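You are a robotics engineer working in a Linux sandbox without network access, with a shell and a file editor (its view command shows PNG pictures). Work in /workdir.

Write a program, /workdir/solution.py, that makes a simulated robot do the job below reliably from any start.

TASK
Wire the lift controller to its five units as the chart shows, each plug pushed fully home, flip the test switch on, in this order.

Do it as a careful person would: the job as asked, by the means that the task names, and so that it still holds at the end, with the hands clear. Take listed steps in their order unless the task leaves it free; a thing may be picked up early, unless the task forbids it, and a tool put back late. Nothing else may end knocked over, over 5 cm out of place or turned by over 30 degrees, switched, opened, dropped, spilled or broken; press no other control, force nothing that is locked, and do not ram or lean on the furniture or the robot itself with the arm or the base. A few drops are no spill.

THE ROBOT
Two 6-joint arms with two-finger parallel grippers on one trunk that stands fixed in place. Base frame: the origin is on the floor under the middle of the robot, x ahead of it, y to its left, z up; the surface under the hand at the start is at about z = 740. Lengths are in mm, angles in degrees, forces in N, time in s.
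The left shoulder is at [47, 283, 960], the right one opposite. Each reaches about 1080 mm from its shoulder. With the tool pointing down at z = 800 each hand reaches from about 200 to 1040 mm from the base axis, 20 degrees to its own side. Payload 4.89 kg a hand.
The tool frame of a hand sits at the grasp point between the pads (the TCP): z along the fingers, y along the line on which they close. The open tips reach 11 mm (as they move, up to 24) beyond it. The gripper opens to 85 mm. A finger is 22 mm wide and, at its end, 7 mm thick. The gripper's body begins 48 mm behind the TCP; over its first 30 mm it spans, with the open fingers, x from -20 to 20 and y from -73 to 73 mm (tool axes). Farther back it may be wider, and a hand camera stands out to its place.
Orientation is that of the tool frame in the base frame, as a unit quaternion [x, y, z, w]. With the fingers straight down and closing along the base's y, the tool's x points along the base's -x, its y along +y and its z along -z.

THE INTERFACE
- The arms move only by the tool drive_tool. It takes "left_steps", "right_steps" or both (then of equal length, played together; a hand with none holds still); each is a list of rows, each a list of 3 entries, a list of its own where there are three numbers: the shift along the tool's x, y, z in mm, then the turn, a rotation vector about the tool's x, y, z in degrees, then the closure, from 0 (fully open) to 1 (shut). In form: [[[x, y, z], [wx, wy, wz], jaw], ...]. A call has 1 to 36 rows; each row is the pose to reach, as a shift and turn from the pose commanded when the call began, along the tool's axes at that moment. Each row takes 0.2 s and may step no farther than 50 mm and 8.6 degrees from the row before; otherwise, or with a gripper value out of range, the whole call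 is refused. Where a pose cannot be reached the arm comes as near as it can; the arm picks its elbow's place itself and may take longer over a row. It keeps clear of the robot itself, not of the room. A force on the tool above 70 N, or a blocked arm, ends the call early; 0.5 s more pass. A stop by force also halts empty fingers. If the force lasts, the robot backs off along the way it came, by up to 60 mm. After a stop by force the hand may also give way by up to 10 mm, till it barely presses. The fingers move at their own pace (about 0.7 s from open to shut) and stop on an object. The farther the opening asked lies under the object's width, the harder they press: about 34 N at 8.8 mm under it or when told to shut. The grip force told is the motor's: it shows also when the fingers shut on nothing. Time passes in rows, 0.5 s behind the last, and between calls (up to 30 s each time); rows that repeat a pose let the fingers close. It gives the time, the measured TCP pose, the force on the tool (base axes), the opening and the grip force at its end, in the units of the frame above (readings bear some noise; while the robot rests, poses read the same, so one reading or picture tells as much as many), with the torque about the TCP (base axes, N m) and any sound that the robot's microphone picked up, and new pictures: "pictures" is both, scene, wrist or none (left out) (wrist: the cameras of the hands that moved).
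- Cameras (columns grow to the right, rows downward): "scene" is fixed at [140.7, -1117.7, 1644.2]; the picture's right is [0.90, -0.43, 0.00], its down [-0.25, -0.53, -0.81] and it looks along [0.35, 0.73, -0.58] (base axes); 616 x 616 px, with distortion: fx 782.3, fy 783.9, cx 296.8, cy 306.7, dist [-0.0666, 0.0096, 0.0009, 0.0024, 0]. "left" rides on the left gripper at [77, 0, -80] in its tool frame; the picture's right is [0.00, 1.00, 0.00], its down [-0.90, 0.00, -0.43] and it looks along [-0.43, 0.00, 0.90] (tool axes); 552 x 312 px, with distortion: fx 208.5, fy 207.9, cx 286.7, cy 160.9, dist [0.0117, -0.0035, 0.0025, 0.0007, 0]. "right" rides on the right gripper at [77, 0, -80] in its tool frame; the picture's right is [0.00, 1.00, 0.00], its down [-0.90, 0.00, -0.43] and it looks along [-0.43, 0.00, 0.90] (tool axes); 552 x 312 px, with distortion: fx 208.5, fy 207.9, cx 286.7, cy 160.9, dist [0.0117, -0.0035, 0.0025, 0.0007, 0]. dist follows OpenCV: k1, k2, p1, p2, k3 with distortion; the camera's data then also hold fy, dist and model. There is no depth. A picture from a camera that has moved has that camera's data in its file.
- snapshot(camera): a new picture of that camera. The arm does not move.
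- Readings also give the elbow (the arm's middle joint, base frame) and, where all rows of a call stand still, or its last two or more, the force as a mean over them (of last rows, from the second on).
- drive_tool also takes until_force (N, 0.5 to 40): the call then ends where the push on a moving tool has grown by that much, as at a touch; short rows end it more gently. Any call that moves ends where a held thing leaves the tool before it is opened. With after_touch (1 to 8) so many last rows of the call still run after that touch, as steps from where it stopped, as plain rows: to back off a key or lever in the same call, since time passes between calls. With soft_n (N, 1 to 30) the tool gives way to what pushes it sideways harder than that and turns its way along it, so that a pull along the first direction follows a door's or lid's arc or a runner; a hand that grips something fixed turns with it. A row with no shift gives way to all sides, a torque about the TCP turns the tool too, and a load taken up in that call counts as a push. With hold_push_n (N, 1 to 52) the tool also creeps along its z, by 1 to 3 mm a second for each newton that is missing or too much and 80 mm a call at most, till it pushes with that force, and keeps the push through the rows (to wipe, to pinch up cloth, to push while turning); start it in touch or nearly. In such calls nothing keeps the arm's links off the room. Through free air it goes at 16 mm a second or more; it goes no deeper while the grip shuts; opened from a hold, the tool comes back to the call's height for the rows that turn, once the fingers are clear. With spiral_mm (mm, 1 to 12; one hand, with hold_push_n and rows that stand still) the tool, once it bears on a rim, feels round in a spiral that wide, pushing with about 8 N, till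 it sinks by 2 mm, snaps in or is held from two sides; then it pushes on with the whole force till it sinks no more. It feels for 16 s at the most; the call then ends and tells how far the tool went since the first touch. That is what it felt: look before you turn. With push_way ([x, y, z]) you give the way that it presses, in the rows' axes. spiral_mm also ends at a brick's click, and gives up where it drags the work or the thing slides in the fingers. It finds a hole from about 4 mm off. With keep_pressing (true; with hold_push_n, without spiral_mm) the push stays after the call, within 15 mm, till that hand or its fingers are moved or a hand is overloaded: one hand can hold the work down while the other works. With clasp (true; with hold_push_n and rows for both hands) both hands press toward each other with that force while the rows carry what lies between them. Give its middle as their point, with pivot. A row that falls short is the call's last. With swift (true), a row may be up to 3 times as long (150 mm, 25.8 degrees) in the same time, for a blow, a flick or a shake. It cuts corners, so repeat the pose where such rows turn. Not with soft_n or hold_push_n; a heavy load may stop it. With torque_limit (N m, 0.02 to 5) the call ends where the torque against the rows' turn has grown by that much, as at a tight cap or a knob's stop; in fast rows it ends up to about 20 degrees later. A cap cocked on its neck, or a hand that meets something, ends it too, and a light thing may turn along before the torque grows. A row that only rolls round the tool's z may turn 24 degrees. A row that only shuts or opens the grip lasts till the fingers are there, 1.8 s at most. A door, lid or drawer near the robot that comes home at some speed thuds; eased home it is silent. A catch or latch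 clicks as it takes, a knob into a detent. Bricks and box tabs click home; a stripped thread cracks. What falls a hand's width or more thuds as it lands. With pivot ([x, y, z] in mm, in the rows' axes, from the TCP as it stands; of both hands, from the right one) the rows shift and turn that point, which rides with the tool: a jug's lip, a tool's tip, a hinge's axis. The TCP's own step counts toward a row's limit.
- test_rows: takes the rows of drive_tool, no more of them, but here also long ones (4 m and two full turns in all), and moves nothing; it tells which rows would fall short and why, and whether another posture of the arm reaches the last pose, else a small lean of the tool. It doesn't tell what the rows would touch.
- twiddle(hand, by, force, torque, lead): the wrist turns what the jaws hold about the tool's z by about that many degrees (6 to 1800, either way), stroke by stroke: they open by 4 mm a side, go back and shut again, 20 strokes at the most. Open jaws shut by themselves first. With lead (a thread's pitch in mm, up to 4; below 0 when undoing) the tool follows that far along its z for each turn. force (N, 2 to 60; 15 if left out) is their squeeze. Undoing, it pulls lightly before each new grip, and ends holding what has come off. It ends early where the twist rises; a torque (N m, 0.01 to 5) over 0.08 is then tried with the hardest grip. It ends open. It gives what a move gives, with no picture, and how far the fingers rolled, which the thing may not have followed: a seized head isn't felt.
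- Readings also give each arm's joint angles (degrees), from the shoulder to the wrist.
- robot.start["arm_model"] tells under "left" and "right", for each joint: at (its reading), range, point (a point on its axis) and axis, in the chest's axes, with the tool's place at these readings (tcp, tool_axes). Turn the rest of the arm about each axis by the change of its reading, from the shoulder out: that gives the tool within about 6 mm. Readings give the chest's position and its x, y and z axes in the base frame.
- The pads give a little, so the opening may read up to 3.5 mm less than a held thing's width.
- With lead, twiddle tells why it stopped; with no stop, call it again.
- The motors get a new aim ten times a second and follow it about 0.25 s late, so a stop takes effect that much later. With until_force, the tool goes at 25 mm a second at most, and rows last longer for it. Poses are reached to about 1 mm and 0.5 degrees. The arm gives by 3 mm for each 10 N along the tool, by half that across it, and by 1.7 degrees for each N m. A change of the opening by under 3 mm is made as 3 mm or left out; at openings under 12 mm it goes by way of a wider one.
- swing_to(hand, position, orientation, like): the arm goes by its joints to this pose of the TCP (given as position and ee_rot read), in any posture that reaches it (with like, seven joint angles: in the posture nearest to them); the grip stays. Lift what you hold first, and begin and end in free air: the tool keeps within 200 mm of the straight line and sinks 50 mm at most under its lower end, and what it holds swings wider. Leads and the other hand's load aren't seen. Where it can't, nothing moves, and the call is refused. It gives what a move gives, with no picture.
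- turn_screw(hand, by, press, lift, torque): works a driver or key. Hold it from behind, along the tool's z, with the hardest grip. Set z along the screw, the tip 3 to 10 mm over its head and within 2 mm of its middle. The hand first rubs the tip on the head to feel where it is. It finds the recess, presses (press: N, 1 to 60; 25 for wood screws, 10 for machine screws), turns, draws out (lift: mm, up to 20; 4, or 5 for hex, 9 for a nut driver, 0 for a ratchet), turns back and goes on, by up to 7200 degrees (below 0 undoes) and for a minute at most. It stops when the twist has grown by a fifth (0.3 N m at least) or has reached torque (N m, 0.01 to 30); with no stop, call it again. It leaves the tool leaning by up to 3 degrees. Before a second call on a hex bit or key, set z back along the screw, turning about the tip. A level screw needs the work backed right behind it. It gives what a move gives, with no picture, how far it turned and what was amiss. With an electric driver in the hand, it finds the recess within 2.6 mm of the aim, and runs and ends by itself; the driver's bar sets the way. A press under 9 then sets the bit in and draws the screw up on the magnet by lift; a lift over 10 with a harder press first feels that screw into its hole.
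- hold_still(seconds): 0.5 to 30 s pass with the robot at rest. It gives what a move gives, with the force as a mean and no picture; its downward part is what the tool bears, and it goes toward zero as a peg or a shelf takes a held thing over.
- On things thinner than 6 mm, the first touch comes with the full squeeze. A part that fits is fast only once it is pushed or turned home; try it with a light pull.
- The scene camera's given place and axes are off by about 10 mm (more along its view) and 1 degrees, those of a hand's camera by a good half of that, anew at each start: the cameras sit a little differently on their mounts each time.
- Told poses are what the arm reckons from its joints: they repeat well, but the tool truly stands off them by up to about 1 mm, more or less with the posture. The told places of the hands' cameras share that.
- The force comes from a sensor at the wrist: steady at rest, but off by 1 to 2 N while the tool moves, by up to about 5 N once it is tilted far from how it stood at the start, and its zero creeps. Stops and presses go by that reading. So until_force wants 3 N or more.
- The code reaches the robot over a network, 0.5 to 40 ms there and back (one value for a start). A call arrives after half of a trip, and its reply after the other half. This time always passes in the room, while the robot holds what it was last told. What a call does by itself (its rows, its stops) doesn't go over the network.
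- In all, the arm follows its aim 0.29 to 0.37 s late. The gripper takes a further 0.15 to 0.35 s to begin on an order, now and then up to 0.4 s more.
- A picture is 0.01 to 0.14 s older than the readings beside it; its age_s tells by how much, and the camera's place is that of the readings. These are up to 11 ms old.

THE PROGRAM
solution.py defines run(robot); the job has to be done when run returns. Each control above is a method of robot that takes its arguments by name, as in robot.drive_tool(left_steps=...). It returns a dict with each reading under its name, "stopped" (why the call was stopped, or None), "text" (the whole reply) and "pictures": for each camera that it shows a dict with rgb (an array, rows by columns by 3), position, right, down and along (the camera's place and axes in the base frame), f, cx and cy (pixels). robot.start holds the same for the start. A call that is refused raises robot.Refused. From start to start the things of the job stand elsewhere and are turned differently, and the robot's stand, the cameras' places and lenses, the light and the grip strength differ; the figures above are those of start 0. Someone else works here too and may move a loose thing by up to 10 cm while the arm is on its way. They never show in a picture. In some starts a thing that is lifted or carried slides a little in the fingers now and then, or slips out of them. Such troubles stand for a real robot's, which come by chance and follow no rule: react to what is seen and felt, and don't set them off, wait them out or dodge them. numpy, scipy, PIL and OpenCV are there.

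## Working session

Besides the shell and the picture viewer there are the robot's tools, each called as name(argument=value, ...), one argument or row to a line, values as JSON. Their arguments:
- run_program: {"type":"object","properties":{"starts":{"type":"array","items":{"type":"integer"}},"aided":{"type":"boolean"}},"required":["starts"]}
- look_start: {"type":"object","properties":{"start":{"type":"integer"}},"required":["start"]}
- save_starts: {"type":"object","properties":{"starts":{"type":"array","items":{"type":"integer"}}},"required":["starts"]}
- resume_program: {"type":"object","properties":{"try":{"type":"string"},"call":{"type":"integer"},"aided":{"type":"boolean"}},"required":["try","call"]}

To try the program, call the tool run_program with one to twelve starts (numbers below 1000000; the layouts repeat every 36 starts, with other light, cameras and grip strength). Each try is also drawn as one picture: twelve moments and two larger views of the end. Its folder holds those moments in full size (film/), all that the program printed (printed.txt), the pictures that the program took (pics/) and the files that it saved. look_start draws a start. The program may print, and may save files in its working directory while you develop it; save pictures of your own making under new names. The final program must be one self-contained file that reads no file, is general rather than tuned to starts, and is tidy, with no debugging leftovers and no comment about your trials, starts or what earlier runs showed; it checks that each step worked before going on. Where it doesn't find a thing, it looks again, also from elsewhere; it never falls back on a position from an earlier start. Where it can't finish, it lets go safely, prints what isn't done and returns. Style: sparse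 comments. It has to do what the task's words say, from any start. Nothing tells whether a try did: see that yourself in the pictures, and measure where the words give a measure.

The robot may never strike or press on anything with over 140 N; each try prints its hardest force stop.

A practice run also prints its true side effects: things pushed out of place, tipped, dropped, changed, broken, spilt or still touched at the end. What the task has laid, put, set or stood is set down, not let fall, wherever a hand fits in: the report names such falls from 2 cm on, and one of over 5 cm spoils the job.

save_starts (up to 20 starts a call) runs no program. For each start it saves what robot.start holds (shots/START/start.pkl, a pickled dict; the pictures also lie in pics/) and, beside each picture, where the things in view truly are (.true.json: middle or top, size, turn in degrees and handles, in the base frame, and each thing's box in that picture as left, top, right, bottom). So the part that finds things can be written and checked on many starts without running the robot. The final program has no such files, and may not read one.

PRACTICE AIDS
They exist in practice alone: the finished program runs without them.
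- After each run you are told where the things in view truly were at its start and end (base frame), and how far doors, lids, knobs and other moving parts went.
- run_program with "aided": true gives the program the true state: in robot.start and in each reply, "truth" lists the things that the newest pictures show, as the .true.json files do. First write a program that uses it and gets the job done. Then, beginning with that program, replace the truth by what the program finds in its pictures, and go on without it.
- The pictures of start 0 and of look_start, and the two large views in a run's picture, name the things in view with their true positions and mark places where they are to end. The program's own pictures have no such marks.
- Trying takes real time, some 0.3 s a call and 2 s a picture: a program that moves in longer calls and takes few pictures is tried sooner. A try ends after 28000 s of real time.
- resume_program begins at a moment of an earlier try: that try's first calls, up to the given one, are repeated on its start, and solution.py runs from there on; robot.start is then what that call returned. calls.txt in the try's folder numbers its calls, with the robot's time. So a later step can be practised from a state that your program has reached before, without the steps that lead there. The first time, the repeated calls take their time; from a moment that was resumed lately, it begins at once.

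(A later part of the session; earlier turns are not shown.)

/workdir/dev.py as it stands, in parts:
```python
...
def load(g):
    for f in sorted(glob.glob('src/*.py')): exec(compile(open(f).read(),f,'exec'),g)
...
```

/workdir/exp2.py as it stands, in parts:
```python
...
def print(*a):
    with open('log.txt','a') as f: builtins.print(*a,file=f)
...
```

View /workdir/runs/024_start130/film.png

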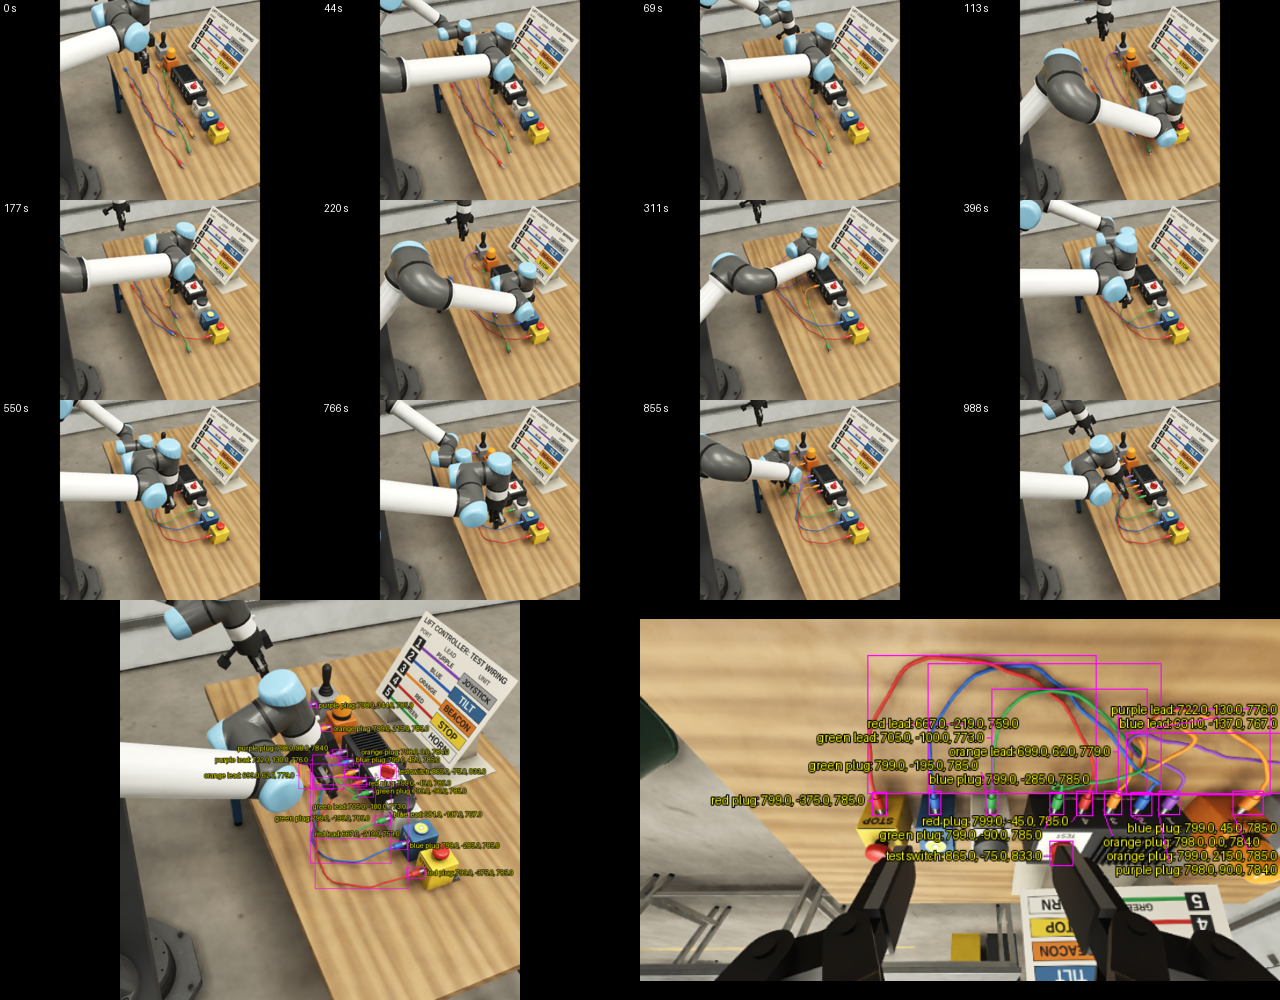

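```bash
cd /workdir && sed -n 722,885p solution.py
```

```text
# ---------------------------------------------------------------- arms

FULL_GAP = 85.2
FINGERS_DOWN = Rotation.from_quat([0, 1, 0, 0])


class Pose:
    """A hand's pose. Level, its camera lies behind `yaw`; pitch leans the fingers ahead, roll leans them left."""

    def __init__(self, position, yaw=0.0, pitch=0.0, roll=0.0):
        self.position = np.array(position, float)
        self.yaw, self.pitch, self.roll = float(yaw), float(pitch), float(roll)
        self.axes = (Rotation.from_euler("ZXY", [yaw, roll, -pitch], degrees=True) * FINGERS_DOWN).as_matrix()

    @classmethod
    def placing(cls, local, point, yaw, pitch=0.0, roll=0.0):
        """The pose that puts a point of the tool frame on a point in space."""
        pose = cls(np.zeros(3), yaw, pitch, roll)
        pose.position = np.asarray(point, float) - pose.axes @ local
        return pose

    def angles(self):
        return np.array([self.yaw, self.pitch, self.roll])

    def shifted(self, by):
        return Pose(self.position + by, *self.angles())

    def toward(self, other, share):
        return Pose(self.position + share * (other.position - self.position),
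                    *(self.angles() + share * (other.angles() - self.angles())))

    def world(self, local):
        return self.position + np.asarray(local) @ self.axes.T

    def local(self, point):
        return (np.asarray(point) - self.position) @ self.axes


def steps_through(poses, stride=48.0, turn=7.5):
    """Evenly spaced poses from the first (left out) through the others."""
    out = []
    for a, b in zip(poses, poses[1:]):
        count = max(np.linalg.norm(b.position - a.position) / stride, np.linalg.norm(b.angles() - a.angles()) / turn)
        count = max(int(np.ceil(count)), 1)
        out += [a.toward(b, k / count) for k in range(1, count + 1)]
    return out


class Reach:
    """Inverse kinematics from the robot's own arm model, to tell which poses an arm can take."""

    def __init__(self, start, side):
        model = start["arm_model"][side]
        used = [k for k, axis in enumerate(model["axis"]) if np.linalg.norm(axis) > 0.5]
        chest = np.array(start["chest axes"], float)
        self.joint_axes = np.array([unit(np.array(model["axis"][k], float)) for k in used]) @ chest
        self.joint_points = np.array(model["point"], float)[used] @ chest + start["chest position"]
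        self.limits = np.array(model["range"], float)[used] - np.array(model["at"], float)[used, None]
        self.tcp = np.array(start[side + "_position"], float)
        self.tool = Rotation.from_quat(start[side + "_ee_rot"]).as_matrix()
        self.yaw = bearing(-self.tool[:, 0])

    def forward(self, joints):
        turn, shift, axes, points = np.eye(3), np.zeros(3), [], []
        for axis, point, angle in zip(self.joint_axes, self.joint_points, joints):
            axes.append(turn @ axis)
            points.append(turn @ point + shift)
            step = cv2.Rodrigues(axis * angle)[0]
            turn, shift = turn @ step, shift + turn @ (point - step @ point)
        return turn @ self.tcp + shift, turn @ self.tool, np.array(axes), np.array(points)

    def margin(self, pose):
        """Degrees to the nearest joint limit at a pose; below 0 out of reach."""
        joints = np.zeros(len(self.joint_axes))
        joints[-1] = np.radians(pose.yaw - self.yaw) * self.joint_axes[-1, 2]
        for _ in range(25):
            tcp, tool, axes, points = self.forward(joints)
            miss = np.concatenate([(pose.position - tcp) / 400, cv2.Rodrigues(pose.axes @ tool.T)[0].ravel()])
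            if np.abs(miss).max() < 1e-3:
                joints = np.degrees(joints)
                return float(min((joints - self.limits[:, 0]).min(), (self.limits[:, 1] - joints).min()))
            slope = np.hstack([np.cross(axes, tcp - points) / 400, axes]).T
            step = np.linalg.solve(slope.T @ slope + 1e-3 * np.eye(len(joints)), slope.T @ miss)
            joints += step / max(1.0, np.abs(step).max() / 0.4)
        return -1.0


class Rig:
    """Both arms: moves to poses in the base frame, readings and pictures."""

    def __init__(self, robot):
        self.robot = robot
        self.reading = robot.start
        self.reach = {s: Reach(robot.start, s) for s in SIDES}
        self.mounts = {s: np.zeros(6) for s in SIDES}
        self.asked_gap = {s: float(robot.start[s + "_finger_gap"]) for s in SIDES}
        self.sounds = []

    def pose(self, side):
        turn = Rotation.from_quat(self.reading[side + "_ee_rot"]) * FINGERS_DOWN.inv()
        yaw, roll, pitch = turn.as_euler("ZXY", degrees=True)
        joints = self.reading[side + "_joint angles"]
        wound = (joints[-1] - joints[0]) * np.sign(self.reach[side].joint_axes[-1, 2])
        return Pose(self.reading[side + "_position"], wound + wrap(yaw - wound), -pitch, roll)

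    def gap(self, side):
        return float(self.reading[side + "_finger_gap"])

    def force(self, side):
        return np.array(self.reading[side + "_wrist_force"], float)

    def view(self, side):
        return View(side, self.robot.snapshot(camera=side)["pictures"][side], self.mounts[side])

    def drive(self, rows, **options):
        """One call; rows are (shift, turn) for each hand. True unless it was stopped."""
        steps = {s + "_steps": [[[float(v) for v in shift], [float(v) for v in turn],
                                 float(np.clip(1 - self.asked_gap[s] / FULL_GAP, 0, 1))] for shift, turn in r]
                 for s, r in rows.items()}
        self.reading = self.robot.drive_tool(**steps, **options)
        self.sounds += [line for line in self.reading["text"].splitlines() if line.startswith("heard")]
        return not self.reading["stopped"]

    def heard(self, sound):
        """Whether a sound has been heard since it was last asked for."""
        before, self.sounds = self.sounds, [line.replace(sound, "") for line in self.sounds]
        return before != self.sounds

    def rows_through(self, side, poses):
        """The rows for as many of the poses as one call can take."""
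        here = self.pose(side)
        rows = np.array([(here.local(p.position), Rotation.from_matrix(here.axes.T @ p.axes).as_rotvec(degrees=True))
                         for p in poses[:36]])
        too_far = (np.linalg.norm(np.diff(rows, axis=0, prepend=0), axis=2) > [49.9, 8.5]).any(1)
        return rows[:np.argmax(too_far)] if too_far.any() else rows

    def move(self, paths, stride=48.0, settle=0, **options):
        """Take each hand through its list of poses. True unless the move was stopped or fell far short."""
        plans = {s: steps_through([self.pose(s)] + list(p), stride) for s, p in paths.items()}
        left = max(len(p) for p in plans.values()) + settle
        plans = {s: p + p[-1:] * (left - len(p)) for s, p in plans.items()}
        while True:
            rows = {s: self.rows_through(s, p[-left:]) for s, p in plans.items()}
            count = min(len(r) for r in rows.values())
            if count < min(left, 2) or not self.drive({s: r[:count] for s, r in rows.items()}, **options):
                return False
            if count == left:
                return True
            left -= count - 1

    def nudge(self, side, shift, rows=1, hold=0, **options):
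        """Shift a hand from its commanded pose, which under load is not the measured one."""
        local = np.asarray(shift, float) @ self.pose(side).axes
        return self.drive({side: [(local * min(k, rows) / rows, np.zeros(3)) for k in range(1, rows + hold + 1)]},
                          **options)

    def grip(self, side, gap):
        self.asked_gap[side] = gap
        self.nudge(side, np.zeros(3))
        if gap == 0 and self.reading[side + "_grasp_force"] < 15:
            self.nudge(side, np.zeros(3), hold=2)
        return self.gap(side)
```

```bash
cd /workdir && sed -n 1172,1683p solution.py
```

```text
# ---------------------------------------------------------------- the job

ARM_GIVE = 0.27
SEATING_PUSH, HARDEST_PUSH = 23.0, 44.0
VIEWPOINTS = ((0, -145), (0, -145), (70, -105), (-70, -105), (0, -185), (160, -145), (-160, -145))


class End:
    """A lead's end that has still to go into a socket: its plug if that shows, its place, and the other end's."""

    def __init__(self, socket, plug, point, far):
        self.socket, self.plug, self.point, self.far = socket, plug, point, far


class Job:
    def __init__(self, robot):
        self.rig = Rig(robot)
        self.sockets, self.switched = [], False
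        self.station = self.panel = self.planner = self.wood = self.layout = None
        self.lying = []
        self.rest = {s: np.zeros(3) for s in SIDES}

    # ---- getting to know the bench

    def look_from(self, poses):
        self.rig.move({s: [p] for s, p in poses.items()}, settle=1)
        return [self.rig.view(s) for s in poses]

    def find_row(self):
        """The rough plane of the sockets, the middle of their row, and the views that showed them."""
        for x, y in ((600, 0), (540, 0), (600, 130), (600, -130)):
            views = self.look_from({"left": Pose([x, y + 220, TABLE_Z + 140], 0, 40),
                                    "right": Pose([x, y - 250, TABLE_Z + 140], 0, 40)})
            rows = [row for row in (rough_row(rough_sockets(v)) for v in views) if row is not None]
            if rows and np.ptp(np.vstack(rows)[:, 1]) > 560:
                centre = np.mean([row.mean(0) for row in rows], axis=0)
                panel = Panel(np.vstack([row - row.mean(0) + centre for row in rows]))
                alongs = panel.along(np.vstack(rows))
                return panel, (alongs.min() + alongs.max()) / 2, views
        raise Failed("the row of sockets was not found")

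    def find_station(self):
        panel, middle, views = self.find_row()
        for shift in (0, 45, -45):
            for depth, along, height, yaw, pitch in ((-110, 275, 110, -45, 25), (-68, 265, 85, 0, 10),
                                                     (-68, 75, 85, 0, 10), (-110, 95, 110, 45, 25)):
                views += self.look_from({s: Pose(panel.at(depth, middle + shift + along - back, TABLE_Z + height),
                                                 panel.yaw + yaw, pitch) for s, back in zip(SIDES, (0, 370))})
                if len(views) in (4, 10):
                    panel = in_focus(views[2:], panel)
            points, mounts = survey_sockets(views, panel)
            if len(points) == 10:
                self.rig.mounts, self.panel = mounts, Panel(points)
                above = self.look_from(self.survey_poses(self.panel.along(points).mean()))
                self.wood = {v.side: wood_colour(v, self.panel) for v in above}
                self.station = Station(points, views, self.wood)
                self.panel = self.station.panel
                if self.station.units:
                    return
        raise Failed("the controller and its five units were not made out")

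    def find_wiring(self):
        for side, depth, along, height, pitch in (("right", -25, -40, 270, 62), ("right", -45, -90, 290, 58),
                                                  ("right", -25, 10, 260, 66), ("left", -45, -10, 290, 60),
                                                  ("right", -90, -40, 300, 62)):
            self.make_way(side, [self.station.middle + along])
            pose = Pose(self.panel.at(depth, self.station.middle + along, TABLE_Z + height), self.panel.yaw, pitch)
            chart = read_chart(self.look_from({side: pose})[0], self.wood[side])
            if chart:
                for number, (colour, name) in enumerate(chart):
                    self.sockets += [Socket(f"port {number + 1}", colour, self.station.ports[number]),
                                     Socket(name, colour, self.station.units[name])]
                self.planner = Planner(self.rig, self.station, self.sockets)
                return
        raise Failed("the chart could not be read")

    # ---- moving and looking

    def survey_poses(self, middle, depth=-145, pitch=-5):
        return {s: Pose(self.panel.at(depth, middle + offset, TABLE_Z + 274), self.panel.yaw, pitch)
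                for s, offset in zip(SIDES, (220, -220))}

    def make_way(self, side, alongs):
        """Take the other hand well clear of the places along the row where this one will work."""
        other, sign = ("right", -1) if side == "left" else ("left", 1)
        edge = max(sign * a for a in alongs) + 340
        if sign * self.panel.along(self.rig.pose(other).position) < edge:
            self.rig.move({other: [Pose(self.panel.at(-230, sign * max(edge, 250), TABLE_Z + 290), self.panel.yaw)]})

    def travel(self, side, goal, floor=TRAVEL_Z, **options):
        route = self.planner.route(self.rig.pose(side), goal, self.rig.gap(side), floor)
        return self.rig.move({side: route}, **options)

    def sight(self, side):
        return Sight(self.rig.view(side), self.wood[side], self.station, self.planner.seated_boxes())

    def survey(self, shift, depth):
        poses = self.survey_poses(self.station.middle + shift, depth)
        for side in sorted(SIDES, key=lambda s: self.rig.pose(s).position[2]):
            if np.linalg.norm(self.rig.pose(side).position - poses[side].position) > 5:
                self.rig.asked_gap[side] = WORK_GAP
                self.travel(side, poses[side], settle=1)
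        middle = self.station.middle
        self.layout = Layout([self.sight(s) for s in SIDES], self.panel, (-400, 140), (middle - 680, middle + 680))
        self.planner.edge = min(self.planner.edge, self.layout.edge)
        self.lying = []
        for colour in filter(self.open_sockets, LEAD_COLOURS):
            plugs = [p for p in self.layout.plugs(colour) if self.station.clearance(p.at([0, COLLAR])).min() > 0]
            self.lying += plugs[:len(self.open_sockets(colour))]

    def close_up(self, side, point):
        depth, along = self.panel.depth(point), self.panel.along(point)
        return Layout([self.sight(side)], self.panel, (depth - 120, depth + 120), (along - 120, along + 120))

    def open_sockets(self, colour):
        """The sockets that a lead still has to go into, from left to right."""
        return sorted((s for s in self.sockets if s.colour == colour and not s.filled),
                      key=lambda s: -self.panel.along(s.point))

    # ---- choosing what to do next

    def loose_ends(self, colour):
        sockets, layout = self.open_sockets(colour), self.layout
        ends = [(p, p.at(TAIL)) for p in self.lying if p.colour == colour]
        anchor = self.planner.anchor(colour)
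        root = None if anchor is None else anchor - 50 * self.panel.way
        if len(ends) < len(sockets) and not layout.masks[colour].any():
            return []
        while len(ends) < len(sockets):
            start = ends[0][1] if ends else root if root is not None else layout.longest_piece(colour)
            ends.append((None, layout.trace(colour, start)[-1]))
        ends.sort(key=lambda e: -self.panel.along(e[1]))
        return [End(s, plug, point, ends[1 - k][1] if root is None else root)
                for k, (s, (plug, point)) in enumerate(zip(sockets, ends))]

    def choose(self):
        """Ends that lie near the units come first; those that would slacken a lead at the table's edge come last."""
        ends = [e for c in LEAD_COLOURS if self.open_sockets(c) for e in self.loose_ends(c)]
        options = []
        for end in ends:
            socket = end.socket
            grasp = end.plug and self.planner.plug_grasp(self.layout, end.plug, socket, self.lying)
            depth = self.panel.depth(end.point)
            slack = np.linalg.norm(end.point - end.far) - np.linalg.norm(socket.point - end.far)
            brink = 1 + beyond(self.panel.depth(end.far), self.planner.edge + 65, 999) / 10
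            cost = -depth / 150 + 0.6 * socket.failures + brink * np.clip(slack - 40, 0, 150) / 70
            cost += grasp.cost + socket.blocked if grasp else 1.0 if depth > -70 else 3.0
            if grasp and grasp.firm:
                ahead = [e.point - socket.point for e in ends if e is not end]
                cost += 3 * any(abs(v @ self.panel.left) < 85 and v @ self.panel.way > -115 for v in ahead)
            options.append((cost, end, grasp))
        for _, end, grasp in sorted(options, key=lambda o: o[0]):
            if not grasp or end.socket.blocked:
                path = self.layout.trace(end.socket.colour, end.point, end.far)
                hanging = end.plug is None and self.panel.depth(end.point) < self.planner.edge + 15
                grasp = self.planner.tow(self.layout, end.socket.colour, path, self.lying, hanging) or grasp
            if grasp:
                return end, grasp
        return None

    # ---- handling

    def pull(self, side):
        """The force that things put on a hand."""
        return self.rig.force(side) - self.rest[side]

    def hover(self, side, pose, gap):
        self.rig.asked_gap[side] = gap
        self.travel(side, pose.shifted(45 * UP), settle=1)
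        if np.linalg.norm(self.pull(side)) < 3:
            self.rest[side] = self.rig.force(side)

    def lower(self, side, pose):
        """Go down to a pose by feel; gives how far above it something stopped the hand."""
        if not (self.rig.move({side: [pose.shifted(8 * UP)]}, stride=5, until_force=5)
                and self.rig.move({side: [pose]}, stride=2, until_force=4)):
            self.rig.move({side: [pose.shifted(max(self.rig.pose(side).position[2] - pose.position[2] + 0.5, 0) * UP)]})
        return self.rig.pose(side).position[2] - pose.position[2]

    def give_way(self, side):
        """Follow a cord that pulls at the hand until it is slack."""
        for _ in range(6):
            pull = self.pull(side) * [1, 1, 0]
            goal = self.rig.pose(side).shifted(14 * unit(pull))
            if np.linalg.norm(pull) < 2.5 or self.planner.clearance(goal, hand_outline(self.rig.gap(side))) < 3:
                return
            self.rig.move({side: [goal]}, stride=7, settle=1)

    def let_go(self, side, gap=WORK_GAP, lift=48):
        """Open the fingers and rise by feel; then spread them, which frees a cord caught at a knuckle."""
        top = self.rig.pose(side).position[2] + lift
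        for attempt in range(8):
            self.rig.grip(side, gap)
            here = self.rig.pose(side)
            risen = self.rig.move({side: [here.shifted((top - here.position[2]) * UP)]}, stride=16, settle=1,
                                  until_force=6 + attempt)
            free = risen and np.linalg.norm(self.pull(side)) < 2.5
            if not free:
                self.give_way(side)
            here = self.rig.pose(side)
            if here.position[2] > SOCKET_Z + 30 and self.planner.clearance(here, hand_outline(WIDE_GAP)) > 3:
                gap = WIDE_GAP
            if free:
                break
            top = min(top + 30, TABLE_Z + 250)
        self.rig.grip(side, gap)

    def haul(self, side, route):
        """Take a held lead through poses, for as long as it follows with a moderate pull."""
        steps = steps_through([self.rig.pose(side)] + route, 20)
        for _ in range(5):
            if self.rig.move({side: steps}, stride=21, settle=1, until_force=7):
                return True
            if np.linalg.norm(self.pull(side)) > 8 or self.rig.gap(side) < 1:
                break
            here = self.rig.pose(side)
            nearest = np.argmin([np.linalg.norm(p.position - here.position) + abs(p.yaw - here.yaw) for p in steps])
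            steps = steps[min(nearest + 1, len(steps) - 1):]
        return False

    def set_down(self, side, height, gap):
        here = self.rig.pose(side)
        self.lower(side, here.shifted((height - here.position[2]) * UP))
        self.let_go(side, gap, lift=110)

    def tow(self, colour, grasp):
        """Take a lead by its cord, and draw it up and over to where its plug will lie in the open."""
        side, pose, goal = grasp.side, grasp.pose, grasp.route[-1]
        self.make_way(side, self.panel.along([p.position for p in [pose] + grasp.route]))
        for _ in range(2):
            self.hover(side, pose, grasp.gap)
            offsets, across = np.arange(-22, 22.1, 0.5), heading(pose.yaw + 90)
            spot = pose.world([0, 0, FINGER_TIP - CORD_RADIUS])
            strip = grid(spot, heading(pose.yaw), across, np.arange(-8, 9, 2), offsets)
            sight = self.sight(side)
            profile = ndimage.uniform_filter1d(sight.view.sample(strip, sight.shares[colour]).mean(0), 9)
            offset = offsets[np.argmax(profile - np.abs(offsets) / 80)]
            pose = pose.shifted(offset * across)
            if profile.max() < 0.3 or self.planner.clearance(pose, hand_outline(grasp.gap)) < 2:
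                return
            if abs(offset) < 5:
                break
        if self.lower(side, pose) > 2.5 or not 2 < self.rig.grip(side, 0) < 11:
            self.let_go(side, grasp.gap, lift=80)
            return
        if not self.haul(side, [pose.shifted(20 * UP)] + grasp.route):
            self.give_way(side)
        self.set_down(side, goal.position[2] - 21, grasp.gap)

    def take(self, socket, plug, grasp):
        """Look closely and close the fingers on a plug: its Hold (None on failure) and the grasp used."""
        side = grasp.side
        for _ in range(3):
            self.hover(side, grasp.pose, grasp.gap)
            layout = self.close_up(side, plug.middle)
            near = sorted(layout.plugs(plug.colour, 0.55), key=lambda p: np.linalg.norm(p.middle - plug.middle))
            if not near or np.linalg.norm(near[0].middle - plug.middle) > 25:
                return None, grasp
            others = [p for p in self.lying if p.colour != plug.colour]
            plug, before = near[0], grasp.pose
            grasp = self.planner.plug_grasp(layout, plug, socket, others, (side,))
            if grasp is None:
                return None, None
            if np.linalg.norm(grasp.pose.position - before.position) < 12 and abs(grasp.pose.yaw - before.yaw) < 15:
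                break
        self.rig.asked_gap[side] = grasp.gap
        self.rig.move({side: [grasp.pose.shifted(30 * UP)]}, stride=16, settle=2)
        short = self.lower(side, grasp.pose)
        pose = self.rig.pose(side)
        hold = Hold(pose.local(plug.middle), pose.pitch)
        if short < 7:
            self.rig.grip(side, 0)
        if not self.holding(side):
            self.let_go(side, grasp.gap, lift=80)
            return None, grasp
        return hold, grasp

    def holding(self, side):
        return 2 * PLUG_RADIUS - 2.5 < self.rig.gap(side) < 2 * PLUG_RADIUS + 1.2

    def slip(self, side, colour, hold):
        """How far ahead of its Hold a plug shows in the fingers, or None."""
        pose = self.rig.pose(side)
        held = Plug(colour, pose.world(hold.middle), pose.axes @ hold.axis)
        ahead = barrel_end(self.rig.view(side), self.wood[side], held)
        return ahead

    def carry(self, side, goal):
        """Bring a held plug to a pose, out of the units' way; False if it is held back or lost."""
        here = self.rig.pose(side)
        out = here.shifted(max(CARRY_Z - here.position[2], 0) * UP
                           - beyond(self.panel.depth(here.position), -999, -70) * self.panel.way)
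        first = [here.shifted(15 * UP)] if here.position[2] < SOCKET_Z else []
        arrived = self.haul(side, first + [out] + self.planner.route(out, goal, 2 * PLUG_RADIUS, CARRY_Z))
        return arrived and self.holding(side)

    def lay_down(self, side, colour, hold, far):
        if not self.holding(side):
            self.let_go(side)
            return
        pose = self.planner.clear_spot(self.layout, colour, side, hold, self.rig.pose(side).world(hold.middle), far)
        self.make_way(side, [self.panel.along(pose.position)])
        if not self.carry(side, pose.shifted(25 * UP)):
            self.give_way(side)
        self.set_down(side, pose.position[2], WORK_GAP)

    # ---- at the sockets

    def pin_depth(self, side, socket, hold):
        return TIP + (self.rig.pose(side).world(hold.middle) - socket.point) @ self.panel.way

    def press(self, side, socket, hold, limit):
        """Push straight on, up to `limit` or till the plug has snapped in and bears; gives how far it went in touch."""
        way, touch = self.panel.way, np.inf
        deepest = max(PIN + 4, self.pin_depth(side, socket, hold) + 6)
        for _ in range(18):
            push, depth = -self.pull(side) @ way, self.pin_depth(side, socket, hold)
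            touch = min(touch, depth) if push > 3 else touch
            socket.pushed_hard |= push > 28
            if self.rig.heard("snap"):
                socket.snapped, limit, deepest = True, SEATING_PUSH, depth + 3
            if push > limit or depth > deepest:
                break
            self.rig.nudge(side, np.clip((limit + 2 - push) * ARM_GIVE, 1, 4 if push < 3 else 2) * way, rows=2, hold=1)
        self.rig.nudge(side, -max(push - 3, 0) * ARM_GIVE * way, rows=2)
        return depth - touch

    def feel_for_hole(self, side, socket, hold, front):
        """Spiral a pin that has met the face; True if it went in."""
        face = self.pin_depth(side, socket, hold)
        self.rig.move({side: [front]}, settle=1)
        self.rig.nudge(side, np.zeros(3), hold=2, hold_push_n=14, spiral_mm=6,
                       push_way=[float(v) for v in self.panel.way @ self.rig.pose(side).axes])
        return self.pin_depth(side, socket, hold) > face + 3

    def push_in(self, side, socket, hold):
        """Push a held plug home. One that jams in the mouth of the hole leans in the fingers, and is levelled."""
        way = self.panel.way
        for lean in (10, 0):
            front = hold.pose(socket.point - (TIP + 3) * way, self.panel.yaw)
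            if not lean and self.planner.clearance(front.shifted(PIN * way), hand_outline(2 * PLUG_RADIUS)) < 0:
                return
            self.rig.move({side: [front.shifted(-8 * way + 6 * UP), front]}, stride=12, settle=1, until_force=7)
            sinks = self.press(side, socket, hold, 15) > 0.8 or socket.snapped
            if sinks or self.feel_for_hole(side, socket, hold, front):
                if not socket.snapped:
                    self.press(side, socket, hold, HARDEST_PUSH)
                return
            jammed = self.rig.pose(side)
            self.rig.nudge(side, -12 * way, rows=2)
            if lean:
                droop = np.copysign(lean, jammed.position[2] - front.position[2])
                hold.lean(droop, jammed.local(socket.point + 3 * way))

    def look_at(self, side, socket):
        """Note whether a socket's plug is home, partly in, or not there."""
        view, wood, way = self.rig.view(side), self.wood[side], self.panel.way
        home = Plug(socket.colour, socket.point - COLLAR * way, way)
        ahead = 0.0 if socket.snapped and is_draped(view, wood, home) else barrel_end(view, wood, home)
        there = (ahead is not None and 1 - PIN < ahead < 4
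                 and shows_plug(view, wood, Plug(home.colour, home.at(ahead), way)))
        # A snap and a hard push each vouch for a plug that looks a little short.
        allowance = 2.5 * socket.pushed_hard + 3.0 * socket.snapped
        socket.filled = there and allowance > 0 and ahead > -allowance
        socket.short_by = max(-ahead, 1.0) if there and not socket.filled else None
        socket.snapped &= there
        socket.pushed_hard &= socket.filled

    def inspect(self, sockets):
        for socket in sorted(sockets, key=lambda s: self.panel.along(s.point)):
            side, hold = self.planner.at_socket(socket)
            self.make_way(side, [self.panel.along(socket.point)])
            self.hover(side, hold.pose(socket.point - COLLAR * self.panel.way + 5 * UP, self.panel.yaw), WORK_GAP)
            self.look_at(side, socket)
            socket.inspected = True

    def finish(self, side, socket, hold, far):
        """Let go of a plug that is in its socket; take back one that is not."""
        if not socket.snapped and self.holding(side):
            self.look_at(side, socket)
            if not socket.filled and (socket.short_by is None or socket.failures % 2):
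                socket.short_by = None
                self.rig.move({side: [self.rig.pose(side).shifted(-25 * self.panel.way)]}, stride=8)
                self.lay_down(side, socket.colour, hold, far)
                return
        self.let_go(side)
        self.look_at(side, socket)

    def plug_in(self, end, grasp):
        side, socket, colour = grasp.side, end.socket, end.socket.colour
        self.make_way(side, self.panel.along([end.plug.middle, socket.point]))
        hold, grasp = self.take(socket, end.plug, grasp)
        socket.blocked, socket.inspected = hold is None, False
        if hold is None:
            return
        stand = socket.point - (TIP + 25) * self.panel.way + 36 * UP
        if grasp.firm and hold.bite() > 1.5 and self.carry(side, hold.pose(stand, self.panel.yaw)):
            ahead = self.slip(side, colour, hold)
            if ahead is not None and abs(ahead) < 3.5:
                hold.middle += ahead * hold.axis
                self.push_in(side, socket, hold)
                self.finish(side, socket, hold, end.far)
                return
        self.lay_down(side, colour, hold, end.far)

    def press_home(self, socket):
        """Take a plug that stands partly in its socket and push it the rest of the way."""
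        side, hold = self.planner.at_socket(socket)
        pose = hold.pose(socket.point - (COLLAR + socket.short_by) * self.panel.way, self.panel.yaw)
        self.make_way(side, [self.panel.along(socket.point)])
        self.hover(side, pose, WORK_GAP)
        if self.lower(side, pose) < 3 and self.rig.grip(side, 0) and self.holding(side):
            self.press(side, socket, hold, HARDEST_PUSH)
        other = next(s for s in self.sockets if s.colour == socket.colour and s is not socket)
        self.finish(side, socket, hold, other.point)

    def advance(self, idle):
        """One step of the wiring; `idle` counts the steps since a plug last went in."""
        self.rig.heard("snap")
        socket = next((s for s in self.sockets if s.short_by), None)
        if socket:
            self.press_home(socket)
        else:
            self.survey(*VIEWPOINTS[idle % len(VIEWPOINTS)])
            choice = self.choose()
            if choice is None:
                for socket in self.sockets:
                    socket.failures += not socket.filled
                return
            end, grasp = choice
            socket = end.socket
            if end.plug is None and socket.failures and not socket.inspected:
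                self.inspect(self.open_sockets(socket.colour))
            elif grasp.route:
                self.tow(socket.colour, grasp)
                socket.blocked = False
            else:
                self.plug_in(end, grasp)
        socket.failures += not socket.filled

    def wire(self):
        idle = 0
        for _ in range(80):
            filled = sum(s.filled for s in self.sockets)
            self.advance(idle)
            idle = 0 if sum(s.filled for s in self.sockets) > filled else idle + 1
            if self.rig.heard("pop") or all(s.filled for s in self.sockets):
                self.inspect([s for s in self.sockets if s.filled])
            if all(s.filled for s in self.sockets):
                return
            if idle > 25:
                break
        raise Failed("some plugs could not be brought home")

    # ---- the test switch

    def switch_on(self):
        pivot = self.panel.at(50, self.station.middle - 75, BOX_TOP + 25)
        off, on = self.panel.yaw + 45, self.panel.yaw - 45
        side, pitch = self.planner.at_switch(pivot, (off, self.panel.yaw, on))
        self.make_way(side, [self.panel.along(pivot)])
        self.rig.asked_gap[side], angle = 32, off
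        for height in (27, 27, 40, 22, 27, 50):
            self.travel(side, on_knob(pivot, angle, pitch).shifted(height * UP), settle=1)
            seen = find_pointer(self.rig.view(side), self.wood[side], self.panel, pivot)
            if seen is None:
                continue
            self.switched = abs(seen - on) < 12
            if self.switched:
                return
            angle = off if abs(seen - off) < 12 else seen
            self.rig.move({side: [on_knob(pivot, angle, pitch).shifted(20 * UP)]})
            if self.lower(side, on_knob(pivot, angle, pitch)) < 5 and 6 < self.rig.grip(side, 0) < 16:
                turn = [on_knob(pivot, yaw, pitch) for yaw in np.linspace(angle, on - 3, 15)[1:]]
                self.rig.move({side: turn}, settle=1, torque_limit=0.6)
                angle = on
            self.let_go(side, 32)
        raise Failed("the test switch was not seen to be on")

    def stand_clear(self):
        """Put down whatever a hand holds, and take both hands away."""
        if self.planner is None:
            return
        poses = self.survey_poses(self.station.middle, -200, 20)
        for side in sorted(SIDES, key=lambda s: self.rig.pose(s).position[2]):
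            if self.rig.asked_gap[side] == 0:
                self.set_down(side, TABLE_Z + FINGER_TIP + 2, WORK_GAP)
            self.travel(side, poses[side])

    def report(self):
        if not self.sockets:
            print("Not done: the wiring.")
        for socket in self.sockets:
            if not socket.filled:
                print(f"Not done: the {socket.colour} plug in {socket.name}.")
        print("All five leads are in and the test switch is on." if self.switched else "Not done: the test switch.")


def run(robot):
    job = Job(robot)
    try:
        job.find_station()
        job.find_wiring()
        job.wire()
        job.switch_on()
    except Exception as error:
        print("Stopped:", error)
    try:
        job.stand_clear()
    except robot.Refused as error:
        print("The hands could not be taken clear:", error)
    job.report()
```

```bash
cd /workdir && ls runs/024_start130/pics | grep png | tr '\n' ' '; echo; cat runs/024_start130/pics/$(ls runs/024_start130/pics | grep json | sed -n 60p); echo; awk '{printf "%s:%s%s ", $1,$2,($4=="snapshot"?"S":"")}' runs/024_start130/calls.txt; echo; cat build.py; ls runs/024_start130/film
```

```text
000_left.png 000_right.png 000_scene.png 002_left.png 003_right.png 006_left.png 007_right.png 009_left.png 010_right.png 012_left.png 013_right.png 016_left.png 017_right.png 020_left.png 021_right.png 024_right.png 028_left.png 029_right.png 032_left.png 040_left.png 060_left.png 063_left.png 064_right.png 066_right.png 074_right.png 096_right.png 098_left.png 099_right.png 103_right.png 110_right.png 131_right.png 135_left.png 136_right.png 138_right.png 147_right.png 167_right.png 169_left.png 170_right.png 172_left.png 179_left.png 200_left.png 202_left.png 203_right.png 207_right.png 215_right.png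 235_right.png 238_left.png 239_right.png 242_right.png 248_right.png 266_right.png 268_left.png 269_right.png 272_left.png 280_left.png 295_left.png 299_left.png 300_right.png 303_left.png 310_left.png 329_left.png 332_left.png 333_right.png 336_left.png 355_left.png 356_right.png 360_left.png 363_left.png 364_right.png 367_left.png 383_left.png 384_right.png 387_right.png 390_left.png 391_right.png 394_left.png 414_left.png 415_right.png 418_left.png 439_left.png 440_right.png 443_left.png 462_left.png 463_right.png 467_left.png 470_left.png 471_right.png 474_left.png 493_left.png 494_right.png 497_right.png 516_left.png 517_right.png 520_right.png 528_right.png 546_right.png 548_right.png 551_right.png 553_right.png 555_right.png 557_right.png 559_right.png 562_left.png 564_left.png 566_left.png 568_left.png 585_left.png 587_right.png 589_right.png 591_right.png 595_right.png 598_right.png 601_right.png 604_left.png 606_left.png 608_left.png 610_left.png 612_right.png 622_right.png 
{"position": [673.8, -45.9, 914.5], "right": [0.0061, 1.0, 0.0001], "down": [0.8774, -0.0054, 0.4798], "along": [0.4798, -0.0029, -0.8774], "f": 208.5, "cx": 286.7, "cy": 160.9, "fy": 207.9, "dist": [0.0117, -0.0035, 0.0025, 0.0007, 0], "model": "radial", "age_s": 0.05}
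1:2.2 2:2.3S 3:2.3S 4:5.2 5:5.2S 6:5.3S 7:8.5 8:8.5S 9:8.5S 10:10.1 11:10.2S 12:10.2S 13:12.4 14:12.4S 15:12.4S 16:22.9 17:22.9S 18:22.9S 19:24.9 20:27.6 21:27.6S 22:30.3 23:33.1 24:33.1S 25:33.2S 26:38.0 27:38.0S 28:39.4 29:41.0 30:42.6 31:43.8 32:50.2 33:50.2S 34:52.8 35:54.0 36:55.2 37:56.4 38:57.6 39:58.8 40:60.0 41:61.2 42:62.5 43:63.7 44:64.7 45:66.3 46:69.0 47:70.5 48:72.5 49:73.3 50:73.3S 51:75.2 52:75.2S 53:75.3S 54:79.8 55:79.8S 56:81.2 57:82.8 58:84.2 59:85.6 60:95.2 61:95.2S 62:97.8 63:99.0 64:100.2 65:101.4 66:102.6 67:103.8 68:104.8 69:106.0 70:107.2 71:108.5 72:109.7 73:110.9 74:112.1 75:113.1 76:114.9 77:117.7 78:119.1 79:119.1S 80:121.4 81:121.4S 82:121.5S 83:123.9 84:127.5 85:127.6S 86:128.9 87:130.5 88:131.9 89:133.3 90:149.3 91:149.4S 92:151.9 93:153.1 94:154.3 95:155.5 96:156.8 97:158.0 98:159.0 99:160.2 100:161.4 101:162.6 102:163.8 103:165.0 104:166.2 105:167.4 106:168.4 107:170.2 108:173.0 109:174.2 110:174.2S 111:176.7 112:179.2 113:179.2S 114:179.3S 115:183.0 116:183.0S 117:184.4 118:186.0 119:187.6 120:188.4 121:189.6 122:197.5 123:197.5S 124:200.0 125:201.2 126:202.4 127:203.6 128:204.8 129:206.0 130:207.1 131:208.2 132:209.5 133:210.7 134:211.9 135:213.1 136:214.3 137:215.3 138:216.9 139:219.7 140:221.1 141:221.1S 142:223.2 143:223.2S 144:223.3S 145:229.1 146:229.1S 147:230.4 148:232.0 149:233.4 150:234.7 151:241.3 152:241.3S 153:243.8 154:245.0 155:246.2 156:247.4 157:248.6 158:249.8 159:251.0 160:252.1 161:253.2 162:254.5 163:255.7 164:256.9 165:258.1 166:259.3 167:260.3 168:261.9 169:264.7 170:266.1 171:266.1S 172:268.0 173:268.0S 174:268.1S 175:271.3 176:274.5 177:274.5S 178:275.9 179:277.5 180:279.0 181:279.8 182:281.2 183:295.0 184:295.1S 185:297.6 186:298.8 187:300.0 188:301.2 189:302.4 190:303.6 191:304.9 192:305.9 193:307.1 194:308.3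 195:309.5 196:310.7 197:311.9 198:313.1 199:314.1 200:315.8 201:318.5 202:319.7 203:319.7S 204:322.4 205:325.1 206:325.1S 207:325.1S 208:329.6 209:329.6S 210:330.9 211:332.6 212:334.2 213:335.4 214:346.5 215:346.5S 216:349.1 217:350.3 218:351.5 219:352.7 220:353.9 221:355.1 222:356.3 223:357.6 224:358.8 225:360.0 226:361.2 227:362.2 228:363.8 229:366.5 230:367.9 231:367.9S 232:370.1 233:370.1S 234:370.1S 235:372.7 236:376.1 237:376.1S 238:377.4 239:379.0 240:380.7 241:381.5 242:382.7 243:395.6 244:395.6S 245:398.1 246:399.3 247:400.5 248:401.7 249:402.9 250:404.1 251:405.3 252:406.5 253:407.7 254:408.9 255:409.9 256:411.6 257:414.3 258:415.9 259:415.9S 260:418.2 261:419.8 262:419.8S 263:419.9S 264:421.7 265:425.5 266:425.6S 267:426.9 268:428.5 269:430.1 270:431.5 271:445.2 272:445.2S 273:447.8 274:449.0 275:450.2 276:451.4 277:452.6 278:453.8 279:454.8 280:456.1 281:457.2 282:458.5 283:459.7 284:460.9 285:462.1 286:463.1 287:464.7 288:467.4 289:468.9 290:468.9S 291:471.4 292:473.0 293:473.0S 294:473.1S 295:474.9 296:478.2 297:478.2S 298:479.5 299:481.1 300:482.8 301:483.9 302:487.4 303:488.6 304:491.8 305:493.1 306:494.3 307:500.1 308:501.5 309:503.1 310:504.3 311:509.5 312:510.9 313:513.9 314:516.6 315:516.6S 316:516.7S 317:519.4 318:522.2 319:522.2S 320:525.2 321:528.2 322:528.2S 323:528.3S 324:531.1 325:533.7 326:533.7S 327:536.0 328:537.4 329:538.8 330:542.5 331:543.6 332:544.7 333:545.9 334:548.3 335:549.9 336:551.3 337:556.6 338:558.2 339:560.6 340:562.9 341:562.9S 342:563.0S 343:565.5 344:567.7 345:567.7S 346:570.1 347:572.1 348:572.1S 349:572.2S 350:574.2 351:576.3 352:576.3S 353:577.8 354:579.4 355:580.8 356:582.4 357:588.9 358:590.1 359:591.3 360:592.5 361:593.7 362:602.3 363:603.7 364:605.3 365:606.5 366:611.7 367:613.2 368:616.2 369:618.7 370:618.8S 371:618.8S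 372:621.5 373:624.5 374:624.5S 375:625.8 376:627.4 377:629.1 378:630.0 379:635.6 380:642.1 381:644.5 382:645.9 383:647.2 384:648.4 385:649.8 386:653.0 387:654.4 388:655.2 389:657.1 390:662.3 391:663.7 392:665.9 393:667.3 394:667.3S 395:667.4S 396:669.0 397:671.4 398:671.4S 399:672.7 400:674.4 401:675.8 402:677.0 403:687.9 404:689.0 405:690.2 406:691.4 407:692.6 408:706.2 409:707.6 410:709.4 411:710.5 412:715.8 413:717.4 414:721.3 415:724.0 416:724.0S 417:724.0S 418:726.3 419:731.5 420:731.5S 421:736.8 422:738.6 423:738.6S 424:738.7S 425:741.5 426:744.3 427:744.3S 428:746.6 429:748.0 430:753.6 431:764.2 432:765.5 433:766.7 434:768.1 435:769.9 436:771.4 437:772.6 438:777.8 439:779.2 440:780.6 441:782.6 442:783.4 443:787.3 444:790.1 445:790.1S 446:790.2S 447:791.9 448:794.3 449:794.3S 450:795.9 451:797.5 452:798.9 453:800.1 454:811.1 455:812.4 456:813.6 457:814.8 458:816.2 459:831.4 460:832.6 461:834.2 462:835.4 463:840.6 464:842.0 465:845.4 466:848.2 467:848.2S 468:848.3S 469:850.4 470:853.0 471:853.0S 472:854.6 473:856.2 474:857.9 475:858.7 476:860.1 477:871.7 478:871.7S 479:874.2 480:875.5 481:876.7 482:877.9 483:879.1 484:880.3 485:881.5 486:882.5 487:883.7 488:884.9 489:886.1 490:887.3 491:888.5 492:889.5 493:891.2 494:893.9 495:895.5 496:895.5S 497:898.0 498:898.0S 499:899.7 500:899.8S 501:901.6 502:901.6S 503:903.5 504:903.5S 505:905.0 506:905.0S 507:906.5 508:906.5S 509:909.0 510:912.0 511:912.0S 512:913.5 513:913.5S 514:915.4 515:915.4S 516:917.3 517:917.3S 518:919.2 519:921.4 520:923.0 521:924.4 522:925.6 523:926.8 524:928.0 525:929.2 526:930.4 527:931.6 528:932.8 529:934.0 530:935.1 531:936.7 532:939.4 533:940.8 534:940.8S 535:943.1 536:943.1S 537:944.8 538:944.8S 539:946.6 540:946.7S 541:948.5 542:950.3 543:950.4S 544:951.2 545:952.6 546:952.6S 547:953.5 548:954.9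 549:954.9S 550:957.4 551:960.2 552:960.2S 553:961.7 554:961.7S 555:963.6 556:963.6S 557:965.5 558:965.5S 559:968.4 560:968.4S 561:969.3 562:970.5 563:972.1 564:973.5 565:977.2 566:978.4 567:981.1 568:982.5 569:983.7 570:983.8S 571:985.8 572:988.0 
import glob, sys, re
src=''.join(open(f).read() for f in sorted(glob.glob('src/*.py')))
if 'final' in sys.argv:
    src=''.join(l for l in src.splitlines(True) if not l.rstrip().endswith('# DEV'))
else:
    src+='\n\n'+open('devhook.py').read()
compile(src,'solution.py','exec'); open('solution.py','w').write(src); print(len(src.splitlines()),'lines')
00_0s.png
01_44s.png
02_69s.png
03_113s.png
04_177s.png
05_220s.png
06_311s.png
07_396s.png
08_550s.png
09_766s.png
10_855s.png
11_988s.png
```

```bash
cd /workdir && diff -r src tmp/src_024 && python3 build.py
```

```text
1747 lines
```

run_program(
  starts=[130],
)

```text
start 130: the program ran to its end; ended at 644 s after 404 calls; force stops 0; side effects: none; picture: runs/025_start130/film.png
truly, at the start (base frame, mm): red lead middle [590.0, -156.0, 744.0]; red plug middle [570.0, 136.0, 747.0], turned 1.0 degrees; red plug middle [623.0, -445.0, 747.0], turned -168.0 degrees; blue lead middle [593.0, 6.0, 744.0]; blue plug middle [575.0, 297.0, 747.0], turned -176.0 degrees; blue plug middle [653.0, -272.0, 747.0], turned 31.0 degrees; green lead middle [736.0, -100.0, 744.0]; green plug middle [799.0, 186.0, 747.0], turned 160.0 degrees; green plug middle [692.0, -390.0, 747.0], turned -7.0 degrees; orange lead middle [750.0, -29.0, 744.0]; orange plug middle [745.0, -316.0, 747.0], turned 180.0 degrees; orange plug middle [785.0, 256.0, 747.0], turned 1.0 degrees; purple lead middle [712.0, 64.0, 743.0]; purple plug middle [725.0, -227.0,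 748.0], turned -161.0 degrees; purple plug middle [706.0, 357.0, 747.0], turned 3.0 degrees; test switch middle [865.0, -75.0, 833.0], turned to 0.0 degrees (shut 0.0, open 90.0)
truly, at the end (base frame, mm): red lead middle [714.0, -150.0, 776.0]; red plug middle [799.0, -45.0, 785.0], turned -89.0 degrees; red plug middle [799.0, -375.0, 785.0], turned -92.0 degrees; blue lead middle [668.0, -121.0, 762.0]; blue plug middle [799.0, 45.0, 785.0], turned -90.0 degrees; blue plug middle [799.0, -285.0, 785.0], turned -91.0 degrees; green lead middle [677.0, -82.0, 765.0]; green plug middle [799.0, -90.0, 785.0], turned 89.0 degrees; green plug middle [799.0, -195.0, 785.0], turned 90.0 degrees; orange lead middle [709.0, 87.0, 769.0]; orange plug middle [799.0, 0.0, 784.0], turned -87.0 degrees; orange plug middle [799.0, 215.0, 785.0], turned 90.0 degrees; purple lead middle [690.0, 154.0, 763.0]; purple plug middle [799.0, 90.0, 785.0], turned -88.0 degrees; purple plug middle [799.0, 345.0, 785.0], turned -86.0 degrees; test switch middle [865.0, -75.0, 833.0], turned to 90.0 degrees (shut 0.0, open 90.0)
truly, parts that move: test switch turns from 0 (shut) to 90 (open) degrees: 0 at the start, 0 to 90 on the way, 90 at the end
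All five leads are in and the test switch is on.
```

```bash
cd /workdir && python3 build.py final && cmp solution.py tmp/final_024.py && echo "final restored"; python3 - <<'E'
import json,glob,re,numpy as np
for f in sorted(glob.glob('runs/024_start130/pics/*.json')):
    n=int(f.split('/')[-1][:3])
    if 325<=n<=530:
        d=json.load(open(f)); print(f.split('/')[-1], d['position'], np.round(d['along'],2))
E
```

```text
1683 lines
final restored
329_left.json [710.9, -46.6, 925.2] [ 0.48  0.   -0.88]
332_left.json [601.0, 220.4, 1100.1] [ 0.35 -0.   -0.94]
333_right.json [600.9, -220.8, 1099.5] [ 0.36 -0.   -0.93]
336_left.json [717.3, 101.9, 871.2] [ 0.18  0.6  -0.78]
355_left.json [599.3, 218.7, 1100.1] [ 0.35 -0.   -0.94]
356_right.json [599.3, -221.3, 1100.4] [ 0.35 -0.   -0.94]
360_left.json [653.9, 96.8, 885.7] [ 0.23  0.41 -0.88]
363_left.json [640.3, 287.6, 1100.2] [ 0.35  0.   -0.94]
364_right.json [639.4, -150.7, 1099.3] [ 0.35 -0.   -0.94]
367_left.json [622.2, 63.2, 889.4] [ 0.24  0.36 -0.9 ]
383_left.json [639.2, 149.7, 1099.9] [ 0.35 -0.   -0.94]
384_right.json [640.6, -291.4, 1100.1] [ 0.35 -0.   -0.94]
387_right.json [712.2, -89.7, 927.2] [ 0.48 -0.   -0.88]
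390_left.json [559.2, 219.8, 1099.9] [ 0.35  0.   -0.94]
391_right.json [560.5, -221.5, 1099.7] [ 0.35  0.   -0.94]
394_left.json [631.4, 105.3, 885.3] [ 0.38  0.29 -0.88]
414_left.json [598.0, 377.4, 1100.7] [ 0.35  0.   -0.94]
415_right.json [600.4, -60.6, 1099.7] [ 0.35  0.   -0.94]
418_left.json [606.0, 135.4, 885.6] [ 0.15  0.45 -0.88]
439_left.json [598.8, 58.4, 1100.3] [ 0.35 -0.   -0.94]
440_right.json [601.0, -379.8, 1099.9] [ 0.35 -0.   -0.94]
443_left.json [596.3, 73.4, 885.6] [ 0.3   0.37 -0.88]
462_left.json [607.3, 202.9, 1061.1] [ 0.34  0.   -0.94]
463_right.json [599.6, -221.1, 1100.3] [ 0.35  0.   -0.94]
467_left.json [734.5, 136.2, 890.2] [-0.42  0.21 -0.88]
470_left.json [600.8, 218.1, 1100.7] [ 0.35  0.   -0.94]
471_right.json [601.4, -220.7, 1100.2] [ 0.34  0.   -0.94]
474_left.json [602.6, 203.2, 889.1] [ 0.19 -0.38 -0.9 ]
493_left.json [640.0, 287.2, 1101.3] [ 0.35  0.   -0.94]
494_right.json [640.7, -151.5, 1100.0] [ 0.36 -0.   -0.93]
497_right.json [535.7, 93.5, 886.4] [ 0.46 -0.1  -0.88]
516_left.json [640.1, 147.9, 1098.1] [ 0.34  0.   -0.94]
517_right.json [643.5, -290.3, 1099.7] [ 0.35  0.   -0.94]
520_right.json [563.0, -3.6, 885.1] [ 0.36  0.3  -0.88]
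528_right.json [675.9, -90.3, 915.8] [ 0.48  0.   -0.88]
```

```bash
cd /workdir && python3 - <<'E'
import glob,cv2,numpy as np
P=[f for f in sorted(glob.glob('runs/024_start130/pics/*.png')) if '/000_' not in f]
C=[l.split() for l in open('runs/024_start130/calls.txt') if 'snapshot' in l]
print(len(P),len(C))
for p,c in zip(P,C):
    n=int(p.split('/')[-1][:3])
    if 410<=n<=500: print(p.split('/')[-1],c[:2])
ims=[]
for n in ('439_left','440_right','443_left','462_left','463_right','467_left'):
    im=np.ascontiguousarray(cv2.imread(f'runs/024_start130/pics/{n}.png')[::-1,::-1]); cv2.putText(im,n,(5,20),0,0.6,(255,255,255),2); ims.append(im)
cv2.imwrite('tmp/a.png',np.vstack([np.hstack(ims[:3]),np.hstack(ims[3:])]))
E
```

```text
116 116
414_left.png ['370', '618.8']
415_right.png ['371', '618.8']
418_left.png ['374', '624.5']
439_left.png ['394', '667.3']
440_right.png ['395', '667.4']
443_left.png ['398', '671.4']
462_left.png ['416', '724.0']
463_right.png ['417', '724.0']
467_left.png ['420', '731.5']
470_left.png ['423', '738.6']
471_right.png ['424', '738.7']
474_left.png ['427', '744.3']
493_left.png ['445', '790.1']
494_right.png ['446', '790.2']
497_right.png ['449', '794.3']
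```

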